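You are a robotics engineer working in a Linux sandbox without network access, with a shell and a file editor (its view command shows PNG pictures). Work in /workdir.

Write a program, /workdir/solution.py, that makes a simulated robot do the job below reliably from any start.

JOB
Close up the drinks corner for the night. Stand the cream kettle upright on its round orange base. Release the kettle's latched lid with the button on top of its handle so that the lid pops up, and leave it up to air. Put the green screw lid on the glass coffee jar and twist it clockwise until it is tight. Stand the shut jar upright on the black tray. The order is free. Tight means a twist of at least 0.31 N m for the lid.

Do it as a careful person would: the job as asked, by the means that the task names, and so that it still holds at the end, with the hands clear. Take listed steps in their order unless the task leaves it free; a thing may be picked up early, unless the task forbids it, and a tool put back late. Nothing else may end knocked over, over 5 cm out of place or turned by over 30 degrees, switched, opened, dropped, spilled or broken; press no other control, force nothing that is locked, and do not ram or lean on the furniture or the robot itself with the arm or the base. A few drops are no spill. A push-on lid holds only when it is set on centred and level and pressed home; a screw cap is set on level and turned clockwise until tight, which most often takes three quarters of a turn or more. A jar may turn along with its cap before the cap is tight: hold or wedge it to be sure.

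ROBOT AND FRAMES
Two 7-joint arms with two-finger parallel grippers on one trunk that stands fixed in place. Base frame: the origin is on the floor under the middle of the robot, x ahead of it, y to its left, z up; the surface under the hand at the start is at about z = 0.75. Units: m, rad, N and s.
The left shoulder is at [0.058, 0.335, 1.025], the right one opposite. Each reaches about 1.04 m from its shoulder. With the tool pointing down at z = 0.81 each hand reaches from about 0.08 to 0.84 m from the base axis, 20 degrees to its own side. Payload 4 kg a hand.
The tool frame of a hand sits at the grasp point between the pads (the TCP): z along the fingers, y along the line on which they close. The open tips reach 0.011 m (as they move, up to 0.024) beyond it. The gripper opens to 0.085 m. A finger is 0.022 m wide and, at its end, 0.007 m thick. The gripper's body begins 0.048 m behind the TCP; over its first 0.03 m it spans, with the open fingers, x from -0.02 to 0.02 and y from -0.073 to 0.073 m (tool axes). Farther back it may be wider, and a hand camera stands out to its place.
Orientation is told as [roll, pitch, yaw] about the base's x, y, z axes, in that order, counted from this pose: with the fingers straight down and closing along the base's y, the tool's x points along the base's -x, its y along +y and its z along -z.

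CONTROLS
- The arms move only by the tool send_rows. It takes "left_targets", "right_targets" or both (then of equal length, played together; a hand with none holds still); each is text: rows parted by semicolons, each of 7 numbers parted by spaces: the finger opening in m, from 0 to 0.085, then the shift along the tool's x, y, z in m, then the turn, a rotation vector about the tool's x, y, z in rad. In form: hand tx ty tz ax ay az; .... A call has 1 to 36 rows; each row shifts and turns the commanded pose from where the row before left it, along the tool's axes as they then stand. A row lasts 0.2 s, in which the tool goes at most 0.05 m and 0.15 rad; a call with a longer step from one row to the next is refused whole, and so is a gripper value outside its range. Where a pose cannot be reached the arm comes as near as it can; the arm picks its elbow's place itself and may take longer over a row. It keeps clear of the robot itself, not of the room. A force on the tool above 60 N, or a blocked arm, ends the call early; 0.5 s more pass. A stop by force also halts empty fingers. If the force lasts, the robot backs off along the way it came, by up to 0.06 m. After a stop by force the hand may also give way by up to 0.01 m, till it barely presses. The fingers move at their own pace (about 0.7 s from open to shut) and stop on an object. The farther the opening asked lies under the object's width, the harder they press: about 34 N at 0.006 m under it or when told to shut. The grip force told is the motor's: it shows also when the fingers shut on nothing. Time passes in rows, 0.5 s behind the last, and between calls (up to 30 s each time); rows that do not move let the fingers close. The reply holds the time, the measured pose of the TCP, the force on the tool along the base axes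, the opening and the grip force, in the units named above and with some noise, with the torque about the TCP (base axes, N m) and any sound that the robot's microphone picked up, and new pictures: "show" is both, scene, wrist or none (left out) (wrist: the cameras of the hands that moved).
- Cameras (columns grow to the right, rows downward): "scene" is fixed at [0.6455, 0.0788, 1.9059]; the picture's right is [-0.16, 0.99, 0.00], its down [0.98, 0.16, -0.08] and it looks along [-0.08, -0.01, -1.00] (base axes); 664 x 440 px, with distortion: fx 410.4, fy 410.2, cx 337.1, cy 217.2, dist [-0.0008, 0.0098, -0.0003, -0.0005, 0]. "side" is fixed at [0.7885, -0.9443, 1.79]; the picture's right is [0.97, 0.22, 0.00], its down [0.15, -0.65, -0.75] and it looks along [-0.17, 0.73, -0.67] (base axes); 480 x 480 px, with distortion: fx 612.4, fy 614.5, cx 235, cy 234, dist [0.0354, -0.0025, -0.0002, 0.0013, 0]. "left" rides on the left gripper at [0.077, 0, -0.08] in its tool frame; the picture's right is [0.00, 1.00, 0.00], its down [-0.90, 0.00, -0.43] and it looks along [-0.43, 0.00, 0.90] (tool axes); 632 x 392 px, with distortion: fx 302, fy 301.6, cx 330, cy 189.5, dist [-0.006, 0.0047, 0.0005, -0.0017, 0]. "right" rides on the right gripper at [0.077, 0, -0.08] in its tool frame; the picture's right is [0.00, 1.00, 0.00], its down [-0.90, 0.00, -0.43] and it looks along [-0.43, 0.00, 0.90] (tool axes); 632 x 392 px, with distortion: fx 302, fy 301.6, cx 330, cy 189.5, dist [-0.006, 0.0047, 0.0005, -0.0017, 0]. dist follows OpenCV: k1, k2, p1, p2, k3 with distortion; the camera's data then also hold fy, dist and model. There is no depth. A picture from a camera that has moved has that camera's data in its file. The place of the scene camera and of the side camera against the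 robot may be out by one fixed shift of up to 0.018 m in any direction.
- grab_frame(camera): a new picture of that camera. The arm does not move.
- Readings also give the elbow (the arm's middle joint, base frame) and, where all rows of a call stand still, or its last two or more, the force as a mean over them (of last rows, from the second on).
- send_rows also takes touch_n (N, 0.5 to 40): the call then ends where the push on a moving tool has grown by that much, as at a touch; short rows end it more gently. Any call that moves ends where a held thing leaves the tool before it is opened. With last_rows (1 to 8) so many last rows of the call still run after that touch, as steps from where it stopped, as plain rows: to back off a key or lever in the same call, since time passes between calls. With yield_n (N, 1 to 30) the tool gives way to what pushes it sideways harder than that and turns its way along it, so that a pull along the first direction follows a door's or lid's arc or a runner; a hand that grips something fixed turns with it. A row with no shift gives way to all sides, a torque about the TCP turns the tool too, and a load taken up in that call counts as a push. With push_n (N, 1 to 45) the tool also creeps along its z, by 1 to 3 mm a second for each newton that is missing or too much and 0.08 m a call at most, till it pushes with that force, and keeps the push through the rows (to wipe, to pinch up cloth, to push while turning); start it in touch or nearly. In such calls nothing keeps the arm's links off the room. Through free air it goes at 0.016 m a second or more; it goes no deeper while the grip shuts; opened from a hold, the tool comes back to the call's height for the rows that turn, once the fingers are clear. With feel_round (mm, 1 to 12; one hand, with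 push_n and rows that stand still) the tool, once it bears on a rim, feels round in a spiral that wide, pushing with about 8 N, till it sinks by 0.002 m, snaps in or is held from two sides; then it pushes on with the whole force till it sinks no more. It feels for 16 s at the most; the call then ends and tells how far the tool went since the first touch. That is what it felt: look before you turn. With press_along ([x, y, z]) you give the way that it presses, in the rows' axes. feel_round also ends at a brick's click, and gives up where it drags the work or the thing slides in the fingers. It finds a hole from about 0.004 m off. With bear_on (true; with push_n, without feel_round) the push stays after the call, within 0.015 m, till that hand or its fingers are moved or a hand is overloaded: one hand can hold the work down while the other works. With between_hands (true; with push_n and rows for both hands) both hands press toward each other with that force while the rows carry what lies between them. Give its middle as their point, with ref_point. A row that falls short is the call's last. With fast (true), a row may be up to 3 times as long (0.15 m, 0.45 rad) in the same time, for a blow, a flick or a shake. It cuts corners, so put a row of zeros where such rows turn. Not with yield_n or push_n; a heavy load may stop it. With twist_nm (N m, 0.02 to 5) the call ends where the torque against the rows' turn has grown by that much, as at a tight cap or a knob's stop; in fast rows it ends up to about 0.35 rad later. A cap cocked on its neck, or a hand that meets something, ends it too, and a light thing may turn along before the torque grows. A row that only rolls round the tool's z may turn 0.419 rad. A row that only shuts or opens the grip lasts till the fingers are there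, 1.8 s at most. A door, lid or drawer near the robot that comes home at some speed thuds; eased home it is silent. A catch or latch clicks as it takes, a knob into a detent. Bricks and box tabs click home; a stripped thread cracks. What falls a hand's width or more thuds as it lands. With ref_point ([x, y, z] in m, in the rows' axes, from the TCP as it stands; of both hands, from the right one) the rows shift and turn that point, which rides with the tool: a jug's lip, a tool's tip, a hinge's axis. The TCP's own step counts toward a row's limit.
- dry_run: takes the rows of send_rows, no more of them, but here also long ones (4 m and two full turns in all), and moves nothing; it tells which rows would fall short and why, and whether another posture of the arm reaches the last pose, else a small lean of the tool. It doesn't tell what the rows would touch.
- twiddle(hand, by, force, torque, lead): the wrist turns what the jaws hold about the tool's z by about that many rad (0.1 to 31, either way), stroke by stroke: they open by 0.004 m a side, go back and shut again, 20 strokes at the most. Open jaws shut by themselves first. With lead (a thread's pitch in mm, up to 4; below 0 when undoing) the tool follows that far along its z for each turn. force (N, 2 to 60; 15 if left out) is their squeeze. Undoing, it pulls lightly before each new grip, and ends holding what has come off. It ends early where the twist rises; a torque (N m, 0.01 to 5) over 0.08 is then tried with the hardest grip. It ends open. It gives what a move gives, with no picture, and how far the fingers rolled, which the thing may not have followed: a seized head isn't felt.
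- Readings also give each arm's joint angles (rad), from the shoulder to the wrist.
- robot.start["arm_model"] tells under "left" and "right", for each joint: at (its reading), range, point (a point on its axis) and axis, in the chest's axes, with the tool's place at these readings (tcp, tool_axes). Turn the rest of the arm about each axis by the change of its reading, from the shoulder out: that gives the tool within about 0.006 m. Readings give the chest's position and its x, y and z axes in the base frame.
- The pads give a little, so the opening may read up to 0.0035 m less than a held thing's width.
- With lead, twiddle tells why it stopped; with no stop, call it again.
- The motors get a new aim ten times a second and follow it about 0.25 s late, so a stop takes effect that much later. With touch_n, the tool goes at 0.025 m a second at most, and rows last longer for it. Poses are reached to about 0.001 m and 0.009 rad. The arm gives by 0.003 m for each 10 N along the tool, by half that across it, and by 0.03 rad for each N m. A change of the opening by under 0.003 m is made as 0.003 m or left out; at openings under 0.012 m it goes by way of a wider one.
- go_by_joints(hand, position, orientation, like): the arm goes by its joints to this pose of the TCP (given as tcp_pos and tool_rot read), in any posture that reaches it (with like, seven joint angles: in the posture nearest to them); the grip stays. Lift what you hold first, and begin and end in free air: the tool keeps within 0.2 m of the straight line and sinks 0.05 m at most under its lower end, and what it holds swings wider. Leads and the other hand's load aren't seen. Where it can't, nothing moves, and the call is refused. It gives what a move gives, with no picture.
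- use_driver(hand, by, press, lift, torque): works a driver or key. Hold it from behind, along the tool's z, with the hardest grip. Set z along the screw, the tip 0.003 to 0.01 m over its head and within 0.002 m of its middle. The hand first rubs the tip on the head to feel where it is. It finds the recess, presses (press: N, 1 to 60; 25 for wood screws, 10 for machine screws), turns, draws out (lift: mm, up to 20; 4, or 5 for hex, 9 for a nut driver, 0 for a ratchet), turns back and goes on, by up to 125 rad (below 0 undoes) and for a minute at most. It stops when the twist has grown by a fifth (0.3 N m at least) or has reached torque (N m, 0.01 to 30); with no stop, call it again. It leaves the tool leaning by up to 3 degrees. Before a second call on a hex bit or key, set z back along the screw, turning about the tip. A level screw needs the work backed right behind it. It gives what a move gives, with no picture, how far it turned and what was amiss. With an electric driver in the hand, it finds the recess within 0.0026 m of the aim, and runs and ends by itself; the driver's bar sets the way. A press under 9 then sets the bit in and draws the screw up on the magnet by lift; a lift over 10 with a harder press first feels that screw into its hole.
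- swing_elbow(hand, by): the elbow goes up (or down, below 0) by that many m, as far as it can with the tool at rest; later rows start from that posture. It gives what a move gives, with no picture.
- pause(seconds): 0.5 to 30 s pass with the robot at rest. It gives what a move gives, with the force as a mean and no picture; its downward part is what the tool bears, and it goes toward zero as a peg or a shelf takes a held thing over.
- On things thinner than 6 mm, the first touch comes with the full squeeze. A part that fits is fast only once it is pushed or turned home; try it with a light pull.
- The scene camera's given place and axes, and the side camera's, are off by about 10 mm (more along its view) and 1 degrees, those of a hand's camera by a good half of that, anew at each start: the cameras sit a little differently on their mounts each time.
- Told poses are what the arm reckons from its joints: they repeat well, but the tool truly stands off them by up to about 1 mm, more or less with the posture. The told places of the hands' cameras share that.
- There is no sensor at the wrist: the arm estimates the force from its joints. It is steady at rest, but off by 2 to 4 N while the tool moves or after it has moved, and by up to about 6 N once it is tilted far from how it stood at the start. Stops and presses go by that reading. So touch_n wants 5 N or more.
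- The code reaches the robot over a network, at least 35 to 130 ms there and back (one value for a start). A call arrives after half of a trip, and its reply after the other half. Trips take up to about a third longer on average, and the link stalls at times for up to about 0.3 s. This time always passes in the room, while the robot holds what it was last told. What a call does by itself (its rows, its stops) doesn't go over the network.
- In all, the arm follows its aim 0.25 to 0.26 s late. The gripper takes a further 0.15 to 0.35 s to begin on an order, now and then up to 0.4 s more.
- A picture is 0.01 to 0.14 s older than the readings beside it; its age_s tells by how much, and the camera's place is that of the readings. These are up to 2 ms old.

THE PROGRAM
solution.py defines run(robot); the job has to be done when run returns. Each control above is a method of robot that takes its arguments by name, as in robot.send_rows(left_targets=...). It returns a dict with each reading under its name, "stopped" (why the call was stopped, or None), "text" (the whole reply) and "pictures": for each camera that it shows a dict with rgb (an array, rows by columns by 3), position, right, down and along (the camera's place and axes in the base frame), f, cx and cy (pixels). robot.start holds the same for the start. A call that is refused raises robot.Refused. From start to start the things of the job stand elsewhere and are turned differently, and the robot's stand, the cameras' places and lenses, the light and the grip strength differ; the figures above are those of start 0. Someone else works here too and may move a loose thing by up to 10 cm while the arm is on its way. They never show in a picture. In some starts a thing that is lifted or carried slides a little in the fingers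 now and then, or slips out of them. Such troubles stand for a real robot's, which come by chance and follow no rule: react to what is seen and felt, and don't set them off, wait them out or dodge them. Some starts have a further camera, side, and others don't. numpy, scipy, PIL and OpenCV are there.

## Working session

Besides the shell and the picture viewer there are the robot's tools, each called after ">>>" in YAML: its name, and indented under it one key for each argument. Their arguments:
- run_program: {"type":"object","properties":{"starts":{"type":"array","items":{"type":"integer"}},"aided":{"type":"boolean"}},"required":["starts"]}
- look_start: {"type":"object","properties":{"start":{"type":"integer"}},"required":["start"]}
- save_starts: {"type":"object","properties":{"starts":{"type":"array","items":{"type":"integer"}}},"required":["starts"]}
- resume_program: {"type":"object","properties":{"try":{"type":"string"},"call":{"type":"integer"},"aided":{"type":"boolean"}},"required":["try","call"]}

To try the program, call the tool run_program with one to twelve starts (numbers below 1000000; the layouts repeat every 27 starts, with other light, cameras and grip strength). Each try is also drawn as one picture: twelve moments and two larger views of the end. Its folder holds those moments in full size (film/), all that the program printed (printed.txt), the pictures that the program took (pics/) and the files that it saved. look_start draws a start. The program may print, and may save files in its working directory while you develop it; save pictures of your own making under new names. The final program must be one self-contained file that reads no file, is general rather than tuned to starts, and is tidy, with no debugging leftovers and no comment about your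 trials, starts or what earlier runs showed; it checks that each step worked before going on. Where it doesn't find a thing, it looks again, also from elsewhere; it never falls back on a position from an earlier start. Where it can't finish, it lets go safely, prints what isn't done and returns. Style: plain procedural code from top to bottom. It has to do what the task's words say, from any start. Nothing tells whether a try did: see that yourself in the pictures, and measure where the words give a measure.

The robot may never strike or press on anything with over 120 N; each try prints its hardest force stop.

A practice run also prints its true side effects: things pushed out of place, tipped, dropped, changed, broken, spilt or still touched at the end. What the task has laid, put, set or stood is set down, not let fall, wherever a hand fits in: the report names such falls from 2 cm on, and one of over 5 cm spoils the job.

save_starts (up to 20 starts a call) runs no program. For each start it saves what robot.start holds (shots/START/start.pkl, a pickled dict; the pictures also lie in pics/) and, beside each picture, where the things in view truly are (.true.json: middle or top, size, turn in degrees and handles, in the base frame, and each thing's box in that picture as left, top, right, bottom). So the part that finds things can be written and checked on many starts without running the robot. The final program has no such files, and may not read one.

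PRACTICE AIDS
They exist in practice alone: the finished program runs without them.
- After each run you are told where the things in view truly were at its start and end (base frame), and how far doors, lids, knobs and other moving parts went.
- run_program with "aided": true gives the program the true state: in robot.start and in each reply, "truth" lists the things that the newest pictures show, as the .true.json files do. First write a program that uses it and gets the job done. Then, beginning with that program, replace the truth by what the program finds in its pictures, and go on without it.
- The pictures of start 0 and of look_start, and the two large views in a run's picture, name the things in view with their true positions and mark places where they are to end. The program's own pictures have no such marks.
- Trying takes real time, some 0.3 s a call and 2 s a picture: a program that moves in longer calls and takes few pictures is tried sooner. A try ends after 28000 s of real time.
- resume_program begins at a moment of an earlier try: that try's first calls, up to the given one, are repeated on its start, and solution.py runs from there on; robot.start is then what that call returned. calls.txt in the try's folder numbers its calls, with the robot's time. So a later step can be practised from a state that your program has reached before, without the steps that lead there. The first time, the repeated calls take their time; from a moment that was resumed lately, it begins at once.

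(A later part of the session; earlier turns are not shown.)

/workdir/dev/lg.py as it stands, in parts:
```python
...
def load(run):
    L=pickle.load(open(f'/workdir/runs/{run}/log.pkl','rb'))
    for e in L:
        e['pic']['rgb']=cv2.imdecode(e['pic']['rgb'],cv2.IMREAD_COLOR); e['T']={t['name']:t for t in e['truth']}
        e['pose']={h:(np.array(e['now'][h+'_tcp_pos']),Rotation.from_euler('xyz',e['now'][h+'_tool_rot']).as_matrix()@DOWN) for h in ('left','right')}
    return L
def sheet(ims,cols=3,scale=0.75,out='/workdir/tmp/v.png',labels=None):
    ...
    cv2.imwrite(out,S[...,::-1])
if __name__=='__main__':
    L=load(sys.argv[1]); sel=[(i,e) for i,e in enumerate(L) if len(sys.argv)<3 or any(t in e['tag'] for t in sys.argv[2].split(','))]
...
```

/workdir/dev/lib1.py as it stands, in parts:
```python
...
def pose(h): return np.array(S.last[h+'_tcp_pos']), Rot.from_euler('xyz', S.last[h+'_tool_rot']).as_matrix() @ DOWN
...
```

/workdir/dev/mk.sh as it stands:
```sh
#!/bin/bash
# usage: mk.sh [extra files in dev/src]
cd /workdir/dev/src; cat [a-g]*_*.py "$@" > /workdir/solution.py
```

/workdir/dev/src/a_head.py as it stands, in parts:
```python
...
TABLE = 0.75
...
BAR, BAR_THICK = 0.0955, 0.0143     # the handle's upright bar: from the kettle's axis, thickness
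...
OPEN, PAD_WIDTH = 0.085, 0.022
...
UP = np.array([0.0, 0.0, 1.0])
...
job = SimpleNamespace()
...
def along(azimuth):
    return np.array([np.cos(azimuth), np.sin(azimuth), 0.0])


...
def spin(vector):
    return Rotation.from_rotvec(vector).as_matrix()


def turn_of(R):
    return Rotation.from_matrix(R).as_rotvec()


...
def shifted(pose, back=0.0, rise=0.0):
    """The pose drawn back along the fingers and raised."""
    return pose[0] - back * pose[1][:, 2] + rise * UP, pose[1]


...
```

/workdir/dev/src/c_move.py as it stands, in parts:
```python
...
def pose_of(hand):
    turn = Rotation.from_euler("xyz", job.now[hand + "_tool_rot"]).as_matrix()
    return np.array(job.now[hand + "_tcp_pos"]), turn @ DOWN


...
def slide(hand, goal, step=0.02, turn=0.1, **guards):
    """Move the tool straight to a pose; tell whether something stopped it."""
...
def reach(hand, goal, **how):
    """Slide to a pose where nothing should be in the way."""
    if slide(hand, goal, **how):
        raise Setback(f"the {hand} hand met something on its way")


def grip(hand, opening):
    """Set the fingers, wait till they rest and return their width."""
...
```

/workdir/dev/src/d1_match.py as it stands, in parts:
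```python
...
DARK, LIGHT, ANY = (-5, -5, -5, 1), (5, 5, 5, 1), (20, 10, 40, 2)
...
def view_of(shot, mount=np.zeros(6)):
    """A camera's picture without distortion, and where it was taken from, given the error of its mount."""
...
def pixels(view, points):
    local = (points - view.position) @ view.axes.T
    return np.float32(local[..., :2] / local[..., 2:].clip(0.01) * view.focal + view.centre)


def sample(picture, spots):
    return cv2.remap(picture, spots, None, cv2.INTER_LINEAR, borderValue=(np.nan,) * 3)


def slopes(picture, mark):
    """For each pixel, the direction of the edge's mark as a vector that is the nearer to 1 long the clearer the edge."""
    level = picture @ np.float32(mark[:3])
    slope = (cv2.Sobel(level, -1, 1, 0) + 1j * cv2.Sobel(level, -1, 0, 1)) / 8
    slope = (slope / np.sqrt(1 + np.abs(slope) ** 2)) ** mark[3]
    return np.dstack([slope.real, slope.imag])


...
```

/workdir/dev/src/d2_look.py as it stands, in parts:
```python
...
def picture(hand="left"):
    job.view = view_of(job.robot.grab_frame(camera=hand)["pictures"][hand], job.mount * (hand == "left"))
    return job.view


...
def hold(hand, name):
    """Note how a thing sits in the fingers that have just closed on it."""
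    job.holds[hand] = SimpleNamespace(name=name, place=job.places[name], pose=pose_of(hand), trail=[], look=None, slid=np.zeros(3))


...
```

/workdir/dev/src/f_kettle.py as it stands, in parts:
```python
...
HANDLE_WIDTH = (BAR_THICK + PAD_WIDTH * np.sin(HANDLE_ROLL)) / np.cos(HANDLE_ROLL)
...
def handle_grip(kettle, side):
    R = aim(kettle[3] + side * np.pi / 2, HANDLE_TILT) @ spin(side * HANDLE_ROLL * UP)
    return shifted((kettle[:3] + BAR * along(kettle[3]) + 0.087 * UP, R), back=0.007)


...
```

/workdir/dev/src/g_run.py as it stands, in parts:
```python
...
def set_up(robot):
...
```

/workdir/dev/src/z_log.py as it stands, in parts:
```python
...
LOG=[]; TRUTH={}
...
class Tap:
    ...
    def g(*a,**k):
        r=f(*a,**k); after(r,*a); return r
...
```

View /workdir/tmp/v.png

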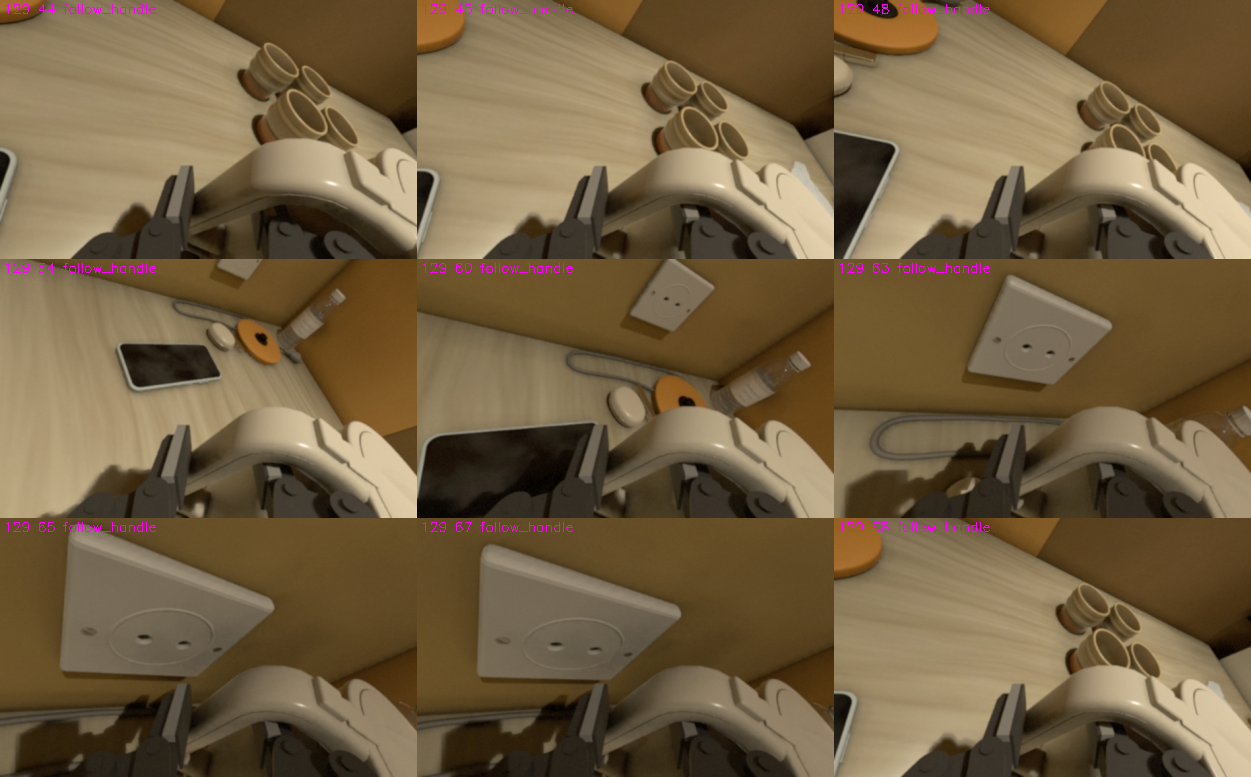

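```bash
cd /workdir; cat > dev/kg.py <<'E'
import sys,glob,os,pickle; sys.path.insert(0,'/workdir/dev')
import numpy as np
for d in sorted(glob.glob('/workdir/runs/%s*'%sys.argv[1])):
    if not os.path.exists(d+'/log.pkl'): continue
    L=pickle.load(open(d+'/log.pkl','rb'))
    fl=[e['now'] for e in L if e['tag']=='follow_lid' and e['cam']=='left']
    h=[e['now'] for e in L if e['tag']=='follow_handle']
    if not h: continue
    print(os.path.basename(d),'lidF',[round(n['left_grasp_force']) for n in fl[:2]],' '.join('%.1f/%.0f'%(1000*n['left_grip_width'],n['left_grasp_force']) for n in h[:3]+h[5:6]+h[-2:]), 'M%.2f'%np.linalg.norm(h[2]['left_moment'][:2]),'Fz%.0f'%h[2]['left_wrist_force'][2])
E
python dev/kg.py '02[6-8]'; grep -n "HANDLE_WIDTH\|roll\|ROLL" dev/e1[0-4].py dev/e[5-9].py | head -40
```

```text
026_start27 lidF [42, 41] 32.5/18 32.5/17 32.5/17 32.5/18 32.5/18 32.5/18 M0.98 Fz-16
026_start28 lidF [20, 20] 33.3/4 35.8/21 35.8/21 35.8/21 35.8/21 33.9/18 M1.28 Fz-15
026_start41 lidF [37, 36] 32.1/18 32.7/21 32.7/20 32.7/21 33.3/20 33.3/20 M1.25 Fz-14
026_start53 lidF [21, 21] 33.3/3 35.5/21 35.5/21 35.5/21 35.2/19 35.2/19 M1.13 Fz-13
027_start61 lidF [37, 35] 32.4/17 32.4/18 32.4/18 32.4/18 32.4/18 32.4/19 M1.09 Fz-14
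027_start63 lidF [41, 40] 32.4/20 35.9/27 35.6/27 35.6/25 35.1/24 35.1/24 M1.31 Fz-11
027_start80 lidF [33, 33] 31.8/19 32.5/20 32.5/21 32.9/21 32.9/21 32.9/22 M1.00 Fz-14
028_start114 lidF [40, 40] 32.0/19 32.4/19 32.4/19 32.4/20 32.4/21 32.8/21 M1.01 Fz-13
028_start118 lidF [31, 29] 32.9/17 33.3/18 33.3/18 33.3/18 33.3/18 33.7/19 M1.23 Fz-13
028_start123 lidF [42, 43] 32.5/18 32.5/18 32.5/18 32.8/19 32.8/19 32.8/20 M0.98 Fz-14
028_start125 lidF [36, 36] 32.4/20 35.3/21 35.3/21 35.3/21 34.4/19 34.4/19 M1.16 Fz-14
028_start126 lidF [34, 34] 31.9/20 31.5/32 31.5/32 35.5/19 34.8/20 34.8/20 M1.13 Fz-13
028_start129 lidF [44, 42] 32.1/19 36.3/22 36.3/22 36.0/21 35.1/17 34.8/21 M1.51 Fz-13
028_start130 lidF [37, 36] 31.9/18 32.5/18 32.5/18 32.5/19 32.5/19 32.5/19 M1.11 Fz-13
028_start131 lidF [41, 40] 32.4/17 32.9/21 32.9/22 32.9/22 32.9/22 32.9/22 M1.06 Fz-13
028_start133 lidF [23, 23] 32.5/17 33.3/18 33.3/18 33.6/18 33.6/18 33.6/18 M1.29 Fz-15
```

```bash
cd /workdir; python - <<'E'
import sys; sys.path.insert(0,'/workdir/dev')
from lg import *
for run in ('026_start28','026_start41','026_start53'):
  L=load(run)
  h=[(i,e) for i,e in enumerate(L) if e['tag']=='follow_handle']
  print(run,len(h))
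  if run.endswith('28'):
    for t in h[1][1]['truth']: print(t)
  for i,e in h[:3]+h[-3:]:
    print(i,np.round(e['now']['left_tcp_pos'],4),{k[-8:]:np.round(v.get('middle',v.get('top')),4).tolist() for k,v in e['T'].items() if 'kettle' in k and 'base' not in k})
E
```

```text
026_start28 10
{'name': 'electric kettle', 'centre': [0.69, 0.122, 0.856], 'size': [0.172, 0.124, 0.147], 'yaw': -89.0, 'tilt': 3, 'foot_top_z': [0.777, 0.935], 'handles': [[0.692, 0.044, 0.875]]}
{'name': 'kettle base', 'top': [0.887, 0.247, 0.766], 'size': [0.124, 0.124], 'yaw': -88.0}
{'name': 'kettle lid', 'centre': [0.69, 0.142, 0.928], 'handles': [[0.685, 0.147, 0.932]], 'moves': 'turns', 'axis': [1.0, 0.01, -0.01], 'pivot': [0.692, 0.081, 0.933], 'now': 0.0, 'shut_open': [0.0, 80.0]}
{'name': 'coffee jar', 'centre': [0.425, -0.071, 0.809], 'size': [0.065, 0.065, 0.108], 'yaw': -56.0, 'tilt': 0, 'foot_top_z': [0.755, 0.863]}
{'name': 'tea tray', 'top': [0.423, -0.069, 0.755], 'size': [0.31, 0.212], 'yaw': 63.0}
{'name': 'kettle lid button', 'centre': [0.692, 0.07, 0.933], 'handles': [[0.692, 0.07, 0.936]], 'moves': 'slides', 'axis': [-0.01, -0.06, -1.0], 'now': -0.0, 'shut_open': [0.0, 0.003]}
{'name': 'kettle switch', 'centre': [0.691, 0.057, 0.802], 'handles': [[0.691, 0.045, 0.805]], 'moves': 'turns', 'axis': [1.0, 0.01, -0.01], 'pivot': [0.69, 0.081, 0.8], 'now': 0.0, 'shut_open': [0.0, 14.0]}
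{'name': 'stoneware cup', 'centre': [0.819, 0.025, 0.785], 'size': [0.075, 0.077, 0.071], 'yaw': 44.0, 'tilt': 0, 'foot_top_z': [0.75, 0.821]}
{'name': 'stoneware cup', 'centre': [0.818, -0.063, 0.785], 'size': [0.075, 0.077, 0.071], 'yaw': 111.0, 'tilt': 0, 'foot_top_z': [0.75, 0.821]}
{'name': 'stoneware cup', 'centre': [0.927, 0.029, 0.785], 'size': [0.075, 0.077, 0.071], 'yaw': -90.0, 'tilt': 0, 'foot_top_z': [0.75, 0.821]}
{'name': 'stoneware cup', 'centre': [0.918, -0.063, 0.785], 'size': [0.075, 0.077, 0.071], 'yaw': -23.0, 'tilt': 0, 'foot_top_z': [0.75, 0.821]}
{'name': 'lid', 'centre': [0.425, -0.071, 0.853], 'size': [0.053, 0.053, 0.026], 'yaw': 0.0, 'tilt': 0, 'foot_top_z': [0.84, 0.866]}
{'name': 'kettle base', 'centre': [0.887, 0.247, 0.764], 'size': [0.138, 0.138, 0.029], 'yaw': -88.0, 'tilt': 0, 'foot_top_z': [0.75, 0.779]}
{'name': 'mobile phone', 'centre': [0.663, 0.329, 0.755], 'size': [0.076, 0.156, 0.01], 'yaw': -84.0, 'tilt': 0, 'foot_top_z': [0.75, 0.76]}
{'name': 'leather tray', 'centre': [0.423, -0.069, 0.761], 'size': [0.322, 0.224, 0.022], 'yaw': 63.0, 'tilt': 0, 'foot_top_z': [0.75, 0.771]}
{'name': 'earbud case lid', 'centre': [0.782, 0.396, 0.77], 'handles': [[0.761, 0.387, 0.768]], 'moves': 'turns', 'axis': [-0.41, 0.91, 0.0], 'pivot': [0.804, 0.406, 0.764], 'now': -0.0, 'shut_open': [0.0, 100.0]}Traceback (most recent call last):
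  File "<stdin>", line 10, in <module>
    return _wrapfunc(a, 'round', decimals=decimals, out=out)
    return _wrapit(obj, method, *args, **kwds)
    result = getattr(arr, method)(*args, **kwds)
TypeError: unsupported operand type(s) for *: 'NoneType' and 'float'
```

```bash
cd /workdir; sed -n 146,162p runs/028_start129/calls.txt; cat dev/src/z_exp.py; python - <<'E'
import sys; sys.path.insert(0,'/workdir/dev')
from lg import *
for run in ('026_start28','026_start41','026_start53'):
  L=load(run)
  h=[(i,e) for i,e in enumerate(L) if e['tag']=='follow_handle']
  print(run,len(h))
  for i,e in h[:2]+h[4:5]:
    T=e['T']; print(i,np.round(e['now']['left_tcp_pos'],4),T['electric kettle']['centre'],T['electric kettle']['foot_top_z'],T['kettle lid button']['centre'],T['kettle lid button']['axis'],T['kettle switch']['centre'])
L=load('028_start129'); print(L[44]['places'],L[44]['mount'].tolist())
E
```

```text
146 318.4 s go_by_joints
147 318.6 s grab_frame
148 320.2 s go_by_joints
149 321.7 s go_by_joints
150 324.7 s send_rows
151 326.0 s send_rows
152 328.6 s send_rows
153 331.1 s send_rows
154 331.3 s grab_frame
155 334.6 s send_rows
156 334.9 s grab_frame
157 336.8 s go_by_joints
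158 337.0 s grab_frame
159 338.6 s go_by_joints
160 339.4 s grab_frame
161 341.5 s go_by_joints
162 341.7 s grab_frame

def run(robot):
    set_up(robot); rest("right"); survey()
    heading=take_jar(True)
    if job.holds["left"]!="lid": pick_lid()
    jar=job.places["jar"]; start=strokes(jar,heading)[0]
    approach("left", [shifted(start, rise=0.06), shifted(start, rise=0.03), *strokes(jar, heading)], opening=0.065, past=["jar"])
    for d,a,feel in ((0,0,0),(2,0,0),(3,1.57,0),(3,3.14,0),(4,0,0),(5,1.57,0),(7,3.14,0),(5,0,1),(7,1.57,1),(0,0,1)):
        slid=lid_in_hand(); on=start[0]-start[1]@slid+d/1000*along(heading+a),start[1]
        reach("left",shifted(on,rise=0.033))
        slide("left",shifted(on,rise=-0.012),step=0.004,touch_n=7)
        def rep():
            snap('try','right'); snap('try','left'); print(d,a,'h',mm(pose_of('left')[0]-start[0]),'lid-jar',mm(np.array(TRUTH['lid']['centre'])-TRUTH['coffee jar']['centre']),TRUTH['lid'].get('tilt'),TRUTH['coffee jar'].get('tilt'),np.round(job.now['left_wrist_force'],1))
        rep()
        if feel:
            t=job.now['clock']; send('left',np.zeros((3,6)),push_n=8,feel_round=8); job.aimed['left']=pose_of('left'); print(job.now['stopped'],round(job.now['clock']-t,1),job.now['text'][:260]); rep()
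        reach('left',shifted(job.aimed['left'],rise=0.025))
026_start28 10
45 [0.6852 0.045  0.8403] [0.691, 0.123, 0.824] [0.75, 0.897] [0.691, 0.067, 0.898] [0.0, 0.0, -1.0] [0.691, 0.061, 0.765]
46 [0.6855 0.0446 0.8831] [0.69, 0.122, 0.856] [0.777, 0.935] [0.692, 0.07, 0.933] [-0.01, -0.06, -1.0] [0.691, 0.057, 0.802]
49 [0.7027 0.0816 0.8904] [0.715, 0.158, 0.863] [0.785, 0.942] [0.711, 0.107, 0.941] [-0.01, -0.06, -1.0] [0.71, 0.093, 0.809]
026_start41 12
43 [0.6842 0.0933 0.8398] [0.691, 0.172, 0.824] [0.75, 0.897] [0.691, 0.116, 0.898] [0.0, 0.0, -1.0] [0.691, 0.11, 0.765]
44 [0.6846 0.0931 0.8835] [0.69, 0.172, 0.867] [0.793, 0.941] [0.691, 0.116, 0.941] [-0.01, 0.0, -1.0] [0.69, 0.11, 0.809]
47 [0.7348 0.1482 0.8859] [0.73, 0.227, 0.87] [0.795, 0.944] [0.739, 0.171, 0.943] [-0.01, 0.0, -1.0] [0.738, 0.166, 0.811]
026_start53 100
43 [0.6858 0.217  0.8395] [0.66, 0.143, 0.824] [0.75, 0.897] [0.683, 0.194, 0.898] [0.0, 0.0, -1.0] [0.685, 0.199, 0.765]
44 [0.6857 0.2173 0.8816] [0.658, 0.145, 0.857] [0.779, 0.935] [0.681, 0.192, 0.933] [0.02, 0.05, -1.0] [0.685, 0.203, 0.802]
47 [0.6678 0.2217 0.8913] [0.655, 0.145, 0.866] [0.788, 0.944] [0.668, 0.196, 0.943] [0.01, 0.05, -1.0] [0.671, 0.208, 0.811]
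{'lid': array([0.471  , 0.25075, 0.75   , 0.     ]), 'jar': array([ 0.43254691, -0.2574894 ,  0.755     ,  0.        ]), 'tray': array([ 0.4325   , -0.2561875,  0.75     , -1.363125 ]), 'base': array([0.91325, 0.456  , 0.75   , 0.     ]), 'kettle': array([0.656 , 0.1585, 0.75  , 1.1725])} [-0.0012302186057172502, -0.0070886940048619776, 0.007270169509203577, 0.0003386004832143271, 0.00195869903891249, -0.0013277558066400728]
```

```bash
cd /workdir; cat > dev/src/z_exp.py <<'E'

def truth_kettle():
    picture('left'); T=TRUTH; b=np.array(T['kettle lid button']['centre']); ax=np.array(T['kettle lid button']['axis']); k=T['electric kettle']; sw=np.array(T['kettle switch']['centre'])
    yaw=np.radians(k['yaw']); c=np.array(k['centre'])-0.0165*along(yaw)
    return np.r_[c[:2],TABLE,yaw],b,ax,sw
def trial(side,roll,under,back=0.007,dr=0.0,h=0.087,up=0.0,again=None):
    global HANDLE_ROLL,HANDLE_WIDTH
    HANDLE_ROLL=np.radians(roll); HANDLE_WIDTH=(BAR_THICK + PAD_WIDTH * np.sin(HANDLE_ROLL)) / np.cos(HANDLE_ROLL)
    k,b0,_,s0=truth_kettle(); job.places['kettle']=k
    R=handle_grip(k,side)[1]; g=shifted((k[:3]+(BAR+dr)*along(k[3])+h*UP,R),back=back)
    grip('left',HANDLE_WIDTH+0.009); reach('left',shifted(g,0.05),step=0.02)
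    st=slide('left',g,step=0.005,touch_n=12)
    if up: g=shifted(g,rise=up); reach('left',g,step=0.005)
    grip('left',max(0,HANDLE_WIDTH-under)); hold('left','kettle'); z0=pose_of('left')[0][2]; R0=pose_of('left')[1]
    def rep():
        _,b,ax,s=truth_kettle(); v=(b-s); v0=b0-s0
        print('| w%.1f F%.0f dz%.0f tilt%.1f sw%.1f'%(1000*job.now['left_grip_width'],job.now['left_grasp_force'],1000*(b[2]-b0[2]-(pose_of('left')[0][2]-z0)),np.degrees(-(v-v0)@along(k[3])/0.133),np.degrees((v-v0)@along(k[3]+np.pi/2)/0.133)),end=' ')
    print('roll',roll,'under',under,'back',back,'dr',dr,'h',h,'up',up,'STOP'*st,end=' '); rep()
    reach('left',shifted(g,rise=0.044),step=0.005); rep()
    if again: grip('left',max(0,HANDLE_WIDTH-again)); rep()
    reach('left',(g[0]+[0.03,0.0,0.044],g[1]),step=0.02);reach('left',shifted(g,rise=0.044),step=0.02); rep()
    reach('left',shifted(g,rise=-0.001),step=0.004); rep(); print()
    job.holds['left']=None
    grip('left',HANDLE_WIDTH+0.009); reach('left',shifted(g,0.05),step=0.01)
def run(robot):
    robot=Tap(robot); set_up(robot)
    job.opening['left']=job.now['left_grip_width']; job.mount=np.array(MOUNT)
    reach('left',shifted(job.aimed['left'],0.05),step=0.01)
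    try:
        for t in TRIALS: trial(*t[0],**t[1])
    finally: pickle.dump(LOG,open('log.pkl','wb'))
MOUNT=[-0.00123,-0.00709,0.00727,0.00034,0.00196,-0.00133]
TRIALS=[((-1,36,0.0025),{}),((-1,36,0.0025),dict(again=0.006)),((-1,36,0.005),{}),((-1,36,0.0025),dict(back=0.001)),((-1,36,0.0025),dict(dr=0.002)),((-1,36,0.0025),dict(dr=-0.002)),((-1,36,0.0025),dict(up=0.007)),((-1,42,0.0025),{}),((-1,42,0.004),dict(back=0.003)),((-1,46,0.0025),{})]
E
dev/mk.sh z_log.py z_exp.py
```

```text
(no output)
```

>>> resume_program:
  try: "028_start129"
  call: 152
  aided: true

```text
start 129: the program ran to its end; ended at 552 s after 164 calls; force stops 0; side effects: none; picture: runs/029_start129/film.png
truly, at the start (base frame, m): electric kettle middle [0.661, 0.173, 0.824], turned 67.0 degrees; kettle base top [0.912, 0.455, 0.766], turned -90.0 degrees; kettle lid middle [0.655, 0.158, 0.896], turned to 0.0 degrees (shut 0.0, open 80.0); coffee jar middle [0.361, 0.202, 0.804], turned 127.0 degrees; tea tray top [0.432, -0.257, 0.755], turned 102.0 degrees; desk light switch rocker middle [0.18, 0.534, 1.143], turned to 7.0 degrees (shut -7.0, open 7.0); kettle lid button middle [0.683, 0.225, 0.898], slid to -0.0 (shut 0.0, open 0.003); lid middle [0.47, 0.25, 0.763], turned -90.0 degrees; mobile phone middle [0.663, 0.379, 0.755], turned -84.0 degrees
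truly, at the end (base frame, m): electric kettle middle [0.71, 0.126, 0.824], turned 71.0 degrees; kettle base top [0.912, 0.455, 0.766], turned -90.0 degrees; kettle lid middle [0.705, 0.11, 0.896], turned to 0.0 degrees (shut 0.0, open 80.0); coffee jar middle [0.433, -0.257, 0.809], turned 122.0 degrees; tea tray top [0.432, -0.257, 0.755], turned 102.0 degrees; kettle lid button middle [0.728, 0.179, 0.898], slid to -0.0 (shut 0.0, open 0.003); kettle switch middle [0.73, 0.184, 0.765], turned to 0.0 degrees (shut 0.0, open 14.0); mobile phone middle [0.663, 0.379, 0.755], turned -84.0 degrees; stoneware cup middle [0.824, 0.072, 0.785], turned 45.0 degrees; earbud case lid middle [0.782, 0.446, 0.77], turned to -0.0 degrees (shut 0.0, open 100.0); earbud case middle [0.782, 0.446, 0.757], turned -66.0 degrees; stoneware cup middle [0.818, -0.013, 0.785], turned 111.0 degrees; stoneware cup middle [0.927, 0.079, 0.785], turned -90.0 degrees; lipstick middle [0.825, 0.453, 0.755], turned -74.0 degrees; stoneware cup middle [0.918, -0.013, 0.785], turned -23.0 degrees; lid middle [0.433, -0.257, 0.854], turned 86.0 degrees
truly, parts that move: kettle lid turns from 0 (shut) to 80 (open) degrees: 0 at the start, 0 to 0 on the way, 0 at the end; desk light switch rocker turns from -7 (shut) to 7 (open) degrees: 7 at the start, 7 to 7 on the way, 7 at the end; kettle lid button slides from 0 (shut) to 3 (open) mm: -0 at the start, -0 to -0 on the way, -0 at the end; kettle switch turns from 0 (shut) to 14 (open) degrees: -0 at the start, -0 to -0 on the way, 0 at the end; earbud case lid turns from 0 (shut) to 100 (open) degrees: -0 at the start, -0 to -0 on the way, -0 at the end; top desk drawer slides from 0 (shut) to 360 (open) mm: 0 at the start, 0 to 0 on the way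, 0 at the end; middle desk drawer slides from 0 (shut) to 360 (open) mm: 0 at the start, 0 to 0 on the way, 0 at the end
roll 36 under 0.0025 back 0.007 dr 0.0 h 0.087 up 0.0  | w32.1 F19 dz0 tilt0.0 sw0.0 | w36.3 F22 dz-6 tilt4.1 sw-1.3 | w36.3 F22 dz-7 tilt3.6 sw-1.5 | w32.4 F16 dz-6 tilt0.4 sw-0.2 
roll 36 under 0.0025 back 0.007 dr 0.0 h 0.087 up 0.0  | w32.4 F21 dz0 tilt0.0 sw0.0 | w32.1 F19 dz0 tilt-0.8 sw0.3 | w32.1 F19 dz-0 tilt-0.4 sw0.2 | w32.4 F19 dz-0 tilt-0.8 sw0.3 | w32.4 F19 dz0 tilt-0.4 sw0.2 
roll 36 under 0.005 back 0.007 dr 0.0 h 0.087 up 0.0  | w32.1 F20 dz0 tilt-0.2 sw0.6 | w32.1 F20 dz1 tilt-0.8 sw0.3 | w32.1 F19 dz-0 tilt-1.2 sw0.5 | w32.1 F20 dz0 tilt-1.4 sw0.1 
roll 36 under 0.0025 back 0.001 dr 0.0 h 0.087 up 0.0  | w32.7 F18 dz0 tilt-0.2 sw0.6 | w33.3 F20 dz-0 tilt-0.1 sw1.0 | w33.3 F20 dz-1 tilt-0.2 sw0.6 | w33.3 F20 dz-1 tilt-0.2 sw0.6 
roll 36 under 0.0025 back 0.007 dr 0.002 h 0.087 up 0.0  | w32.4 F21 dz0 tilt0.4 sw-0.2 | w32.1 F19 dz1 tilt-0.2 sw0.6 | w32.1 F19 dz1 tilt-0.8 sw0.3 | w32.1 F20 dz1 tilt-0.8 sw0.3 
roll 36 under 0.0025 back 0.007 dr -0.002 h 0.087 up 0.0  | w32.7 F19 dz0 tilt0.0 sw0.0 | w32.7 F18 dz0 tilt-0.6 sw0.7 | w32.7 F19 dz-1 tilt-0.6 sw0.7 | w32.7 F19 dz-0 tilt-0.2 sw0.6 
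roll 36 under 0.0025 back 0.007 dr 0.0 h 0.087 up 0.007  | w32.1 F18 dz0 tilt0.0 sw0.0 | w32.4 F18 dz0 tilt-0.8 sw0.3 | w32.4 F19 dz0 tilt-0.8 sw0.3 | w32.4 F19 dz-0 tilt-0.8 sw0.3 
roll 42 under 0.0025 back 0.007 dr 0.0 h 0.087 up 0.0  | w37.5 F19 dz0 tilt0.0 sw-0.0 | w41.1 F21 dz-7 tilt2.4 sw-2.2 | w41.1 F21 dz-6 tilt2.4 sw-2.2 | w38.4 F21 dz-6 tilt-1.0 sw-0.1 
roll 42 under 0.004 back 0.003 dr 0.0 h 0.087 up 0.0  | w37.2 F17 dz0 tilt-0.4 sw0.1 | w37.2 F22 dz-0 tilt-1.2 sw0.4 | w37.2 F21 dz-0 tilt-1.2 sw0.4 | w37.2 F22 dz0 tilt-1.2 sw0.4 
roll 46 under 0.0025 back 0.007 dr 0.0 h 0.087 up 0.0  | w41.7 F3 dz0 tilt0.0 sw0.0 | w42.3 F17 dz-3 tilt0.9 sw-1.2 | w42.3 F17 dz-4 tilt0.5 sw-1.1 | w42.3 F17 dz-3 tilt-0.7 sw-0.7
```

```bash
cd /workdir; cat > dev/kt.py <<'E'
import sys; sys.path.insert(0,'/workdir/dev')
from lg import *
src=''.join(open(f'/workdir/dev/src/{f}').read() for f in 'a_head.py b_arm.py c_move.py d1_match.py d2_look.py e_jar.py f_kettle.py'.split()); exec(src)
def patch_of(view,pose,pose0,kettle,roll,dz,side):
    across=along(kettle[3]+np.pi/2); face=kettle[:3]-0.011*side*across+dz*UP
    radius,height=np.meshgrid(np.arange(40,110,0.5)/1000,np.arange(160,112,-0.5)/1000)
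    pts=face+radius[...,None]*along(kettle[3])+height[...,None]*UP
    pts=pose[0]+(pts-pose0[0])@(pose[1]@spin(-side*roll*UP)@pose0[1].T).T
    im=np.nan_to_num(sample(view.colours,pixels(view,pts)))
    return slopes(im,ANY),im
def track(es,show=False):
    k=es[0]['places']['kettle']; pose0=es[0]['pose']['left']; side=np.sign(pose0[1][:,2]@along(k[3]+np.pi/2))
    look=None; dz=0; roll=0; out=[]; ims=[]
    for e in es:
        v=view_of(e['pic'],e['mount']); pose=e['pose']['left']
        if look is None: p,im=patch_of(v,pose,pose0,k,0,0,side); look=p[10:54,8:-8]; ims.append(im); continue
        best=[]
        for r in roll+np.radians(np.arange(-7,7.1,0.5)):
            p,im=patch_of(v,pose,pose0,k,r,dz,side); m=cv2.matchTemplate(p,look,cv2.TM_CCOEFF_NORMED); i,j=np.unravel_index(m.argmax(),m.shape); best.append((m.max(),r,i,j,p,im))
        s,roll,i,j,p,im=max(best,key=lambda b:b[0]); dz-=0.0005*(i-10); look=p[i:i+44,8:-8]; ims.append(im)
        t=''
        if 'kettle lid button' in e['T']: t=' T%.1f'%np.degrees(np.array(e['T']['kettle lid button']['axis'])@along(k[3]+turn_of(pose[1]@pose0[1].T)[2]))
        out.append('%.1f/%.0f/%.1f/s%.2f/w%.1f%s'%(np.degrees(roll),dz*1000,(j-8)/2,s,1000*e['now']['left_grip_width'],t))
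    return out,ims
if __name__=='__main__':
  allims=[]
  for a in sys.argv[1:]:
    run,rng=a.split(':'); L=load(run); i,j=map(int,rng.split('-')); o,ims=track(L[i:j+1]); print(run,' | '.join(o[:3]+o[len(o)//2:len(o)//2+1]+o[-2:])); allims+=ims[:2]+ims[-1:]
  sheet([np.uint8(np.clip(np.exp(i)-8,0,255)) for i in allims],6,1.5)
E
python dev/kt.py 028_start129:44-64 028_start126:63-76 028_start126:92-105 026_start28:45-53 026_start53:43-58 026_start41:43-52
```

```text
028_start129 1.0/-6/4.0/s0.50/w36.3 | 1.5/-8/0.0/s0.90/w36.3 | 1.0/-8/-2.0/s0.89/w36.3 | 2.5/-6/-2.0/s0.87/w36.0 | 1.5/-7/-1.5/s0.86/w35.1 | 1.5/-7/1.0/s0.87/w35.1
028_start126 0.0/0/-1.0/s0.71/w31.5 | 0.5/-1/0.5/s0.69/w31.5 | 2.5/-6/2.0/s0.53/w38.0 | 3.0/-8/-0.5/s0.87/w35.5 | 3.0/-8/0.5/s0.89/w35.5 | 3.0/-8/-0.5/s0.88/w35.5
028_start126 2.0/-10/1.0/s0.56/w34.8 | 2.0/-10/-0.5/s0.80/w34.8 | 1.5/-9/0.0/s0.80/w34.8 | 1.0/-10/0.0/s0.86/w34.8 | -0.5/-12/0.0/s0.89/w34.8 | -0.5/-12/0.0/s0.86/w34.8
026_start28 3.0/-6/1.0/s0.69/w35.8 T3.4 | 3.5/-5/0.0/s0.88/w35.8 T3.4 | 3.5/-5/0.0/s0.86/w35.8 T3.5 | 3.5/-6/-0.5/s0.85/w35.8 T2.9 | 4.0/-5/-0.5/s0.90/w35.8 T3.5 | 3.5/-5/0.0/s0.91/w35.8 T3.5
026_start53 3.0/-6/-0.5/s0.74/w35.5 T3.1 | 3.0/-7/0.0/s0.86/w35.5 T2.8 | 2.5/-6/0.0/s0.87/w35.5 T2.8 | 2.5/-7/0.0/s0.89/w35.5 T3.1 | 2.0/-7/0.0/s0.90/w35.5 T3.1 | 2.0/-7/0.0/s0.90/w35.2 T1.8
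026_start41 0.5/-0/-1.0/s0.57/w32.7 T-0.0 | 0.0/-0/0.5/s0.61/w32.7 T0.0 | 0.0/-1/0.0/s0.64/w32.7 T-0.1 | 0.0/-0/0.0/s0.73/w32.7 T-0.1 | -0.5/-1/-0.5/s0.66/w33.3 T-0.1 | -0.5/-1/-0.5/s0.63/w33.3 T-0.1
```

View /workdir/tmp/v.png

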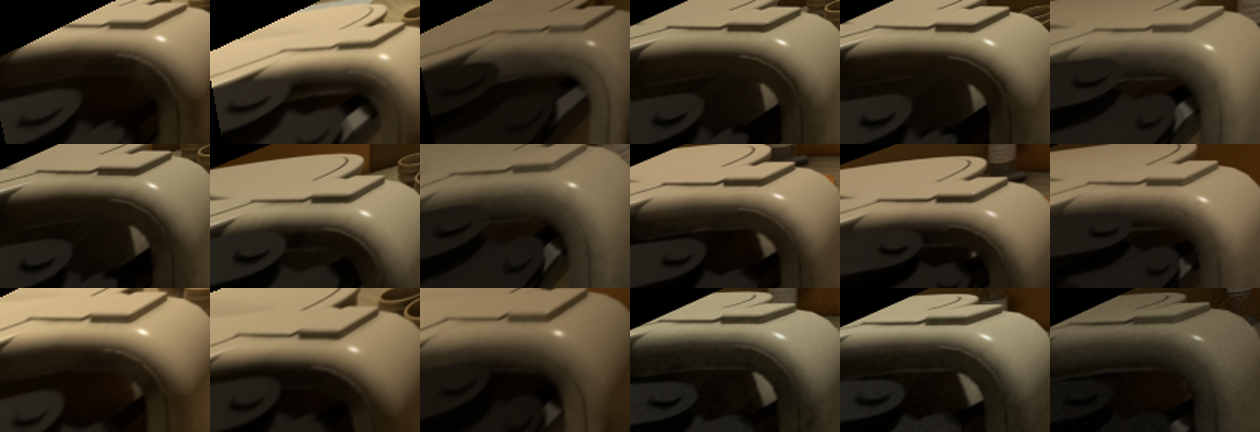

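```bash
cd /workdir; cat > dev/kt2.py <<'E'
import sys; sys.path.insert(0,'/workdir/dev')
from lg import *
def along(a): return np.array([np.cos(a),np.sin(a),0])
def rep(e0,e):
    T0,T=e0['T'],e['T']; yaw=np.radians(T0['electric kettle']['yaw']); p0,R0=e0['pose']['left']; p,R=e['pose']['left']
    side=np.sign(R0[:,2]@along(yaw+np.pi/2)); B=np.array([along(yaw),side*along(yaw+np.pi/2),[0,0,1]])
    f=lambda n: np.round(1000*B@(R0@R.T@(np.array(T[n]['centre'])-p)-(np.array(T0[n]['centre'])-p0)),0).tolist()
    print('w%.1f'%(1000*e['now']['left_grip_width']),'(radial,along fingers,up) button',f('kettle lid button'),'switch',f('kettle switch'),'lid',f('kettle lid'),'body',f('electric kettle'),'yaw',T['electric kettle']['yaw']-T0['electric kettle']['yaw'],'side',side)
if __name__=='__main__':
  L=load('029_start129')
  for i,j in ((1,2),(1,3),(1,4),(6,7),(37,38),(37,39),(37,40),(47,48)): rep(L[i],L[j])
  L=load('026_start28'); rep(L[45],L[46]); rep(L[45],L[52])
  L=load('026_start53'); rep(L[43],L[44]); rep(L[43],L[50])
E
python dev/kt2.py
```

```text
w36.3 (radial,along fingers,up) button [-6.0, 0.0, -7.0] switch [7.0, -2.0, -6.0] lid [-5.0, -1.0, -13.0] body [2.0, -4.0, -12.0] yaw -1.0 side -1.0
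w36.3 (radial,along fingers,up) button [-5.0, 1.0, -7.0] switch [7.0, -3.0, -5.0] lid [-4.0, -2.0, -13.0] body [2.0, -4.0, -11.0] yaw -1.0 side -1.0
w32.4 (radial,along fingers,up) button [-1.0, -0.0, -7.0] switch [0.0, -1.0, -7.0] lid [-1.0, -1.0, -7.0] body [-0.0, -2.0, -7.0] yaw -1.0 side -1.0
w32.1 (radial,along fingers,up) button [-0.0, 0.0, -0.0] switch [-0.0, 1.0, 1.0] lid [-0.0, 0.0, 1.0] body [1.0, 0.0, 0.0] yaw 1.0 side -1.0
w41.1 (radial,along fingers,up) button [-3.0, 1.0, -7.0] switch [5.0, -4.0, -5.0] lid [-3.0, 0.0, -11.0] body [1.0, -3.0, -10.0] yaw -1.0 side -1.0
w41.1 (radial,along fingers,up) button [-3.0, 1.0, -7.0] switch [5.0, -4.0, -5.0] lid [-2.0, 0.0, -11.0] body [1.0, -3.0, -10.0] yaw -1.0 side -1.0
w38.4 (radial,along fingers,up) button [0.0, 1.0, -6.0] switch [2.0, -1.0, -6.0] lid [0.0, 1.0, -7.0] body [-0.0, -0.0, -8.0] yaw 0.0 side -1.0
w42.3 (radial,along fingers,up) button [-1.0, -1.0, -3.0] switch [1.0, -3.0, -3.0] lid [-0.0, -4.0, -4.0] body [1.0, -4.0, -4.0] yaw -3.0 side -1.0
w35.8 (radial,along fingers,up) button [-4.0, 1.0, -8.0] switch [4.0, -0.0, -6.0] lid [-3.0, -1.0, -11.0] body [1.0, -2.0, -11.0] yaw 0.0 side 1.0
w35.8 (radial,along fingers,up) button [-3.0, 0.0, -8.0] switch [4.0, -1.0, -6.0] lid [-3.0, -0.0, -11.0] body [1.0, -1.0, -11.0] yaw -6.0 side 1.0
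w35.5 (radial,along fingers,up) button [-3.0, -1.0, -7.0] switch [3.0, -1.0, -5.0] lid [-3.0, -2.0, -10.0] body [1.0, -3.0, -9.0] yaw -1.0 side -1.0
w35.5 (radial,along fingers,up) button [-4.0, -1.0, -7.0] switch [4.0, -1.0, -5.0] lid [-3.0, -2.0, -10.0] body [1.0, -2.0, -9.0] yaw 44.0 side -1.0
```

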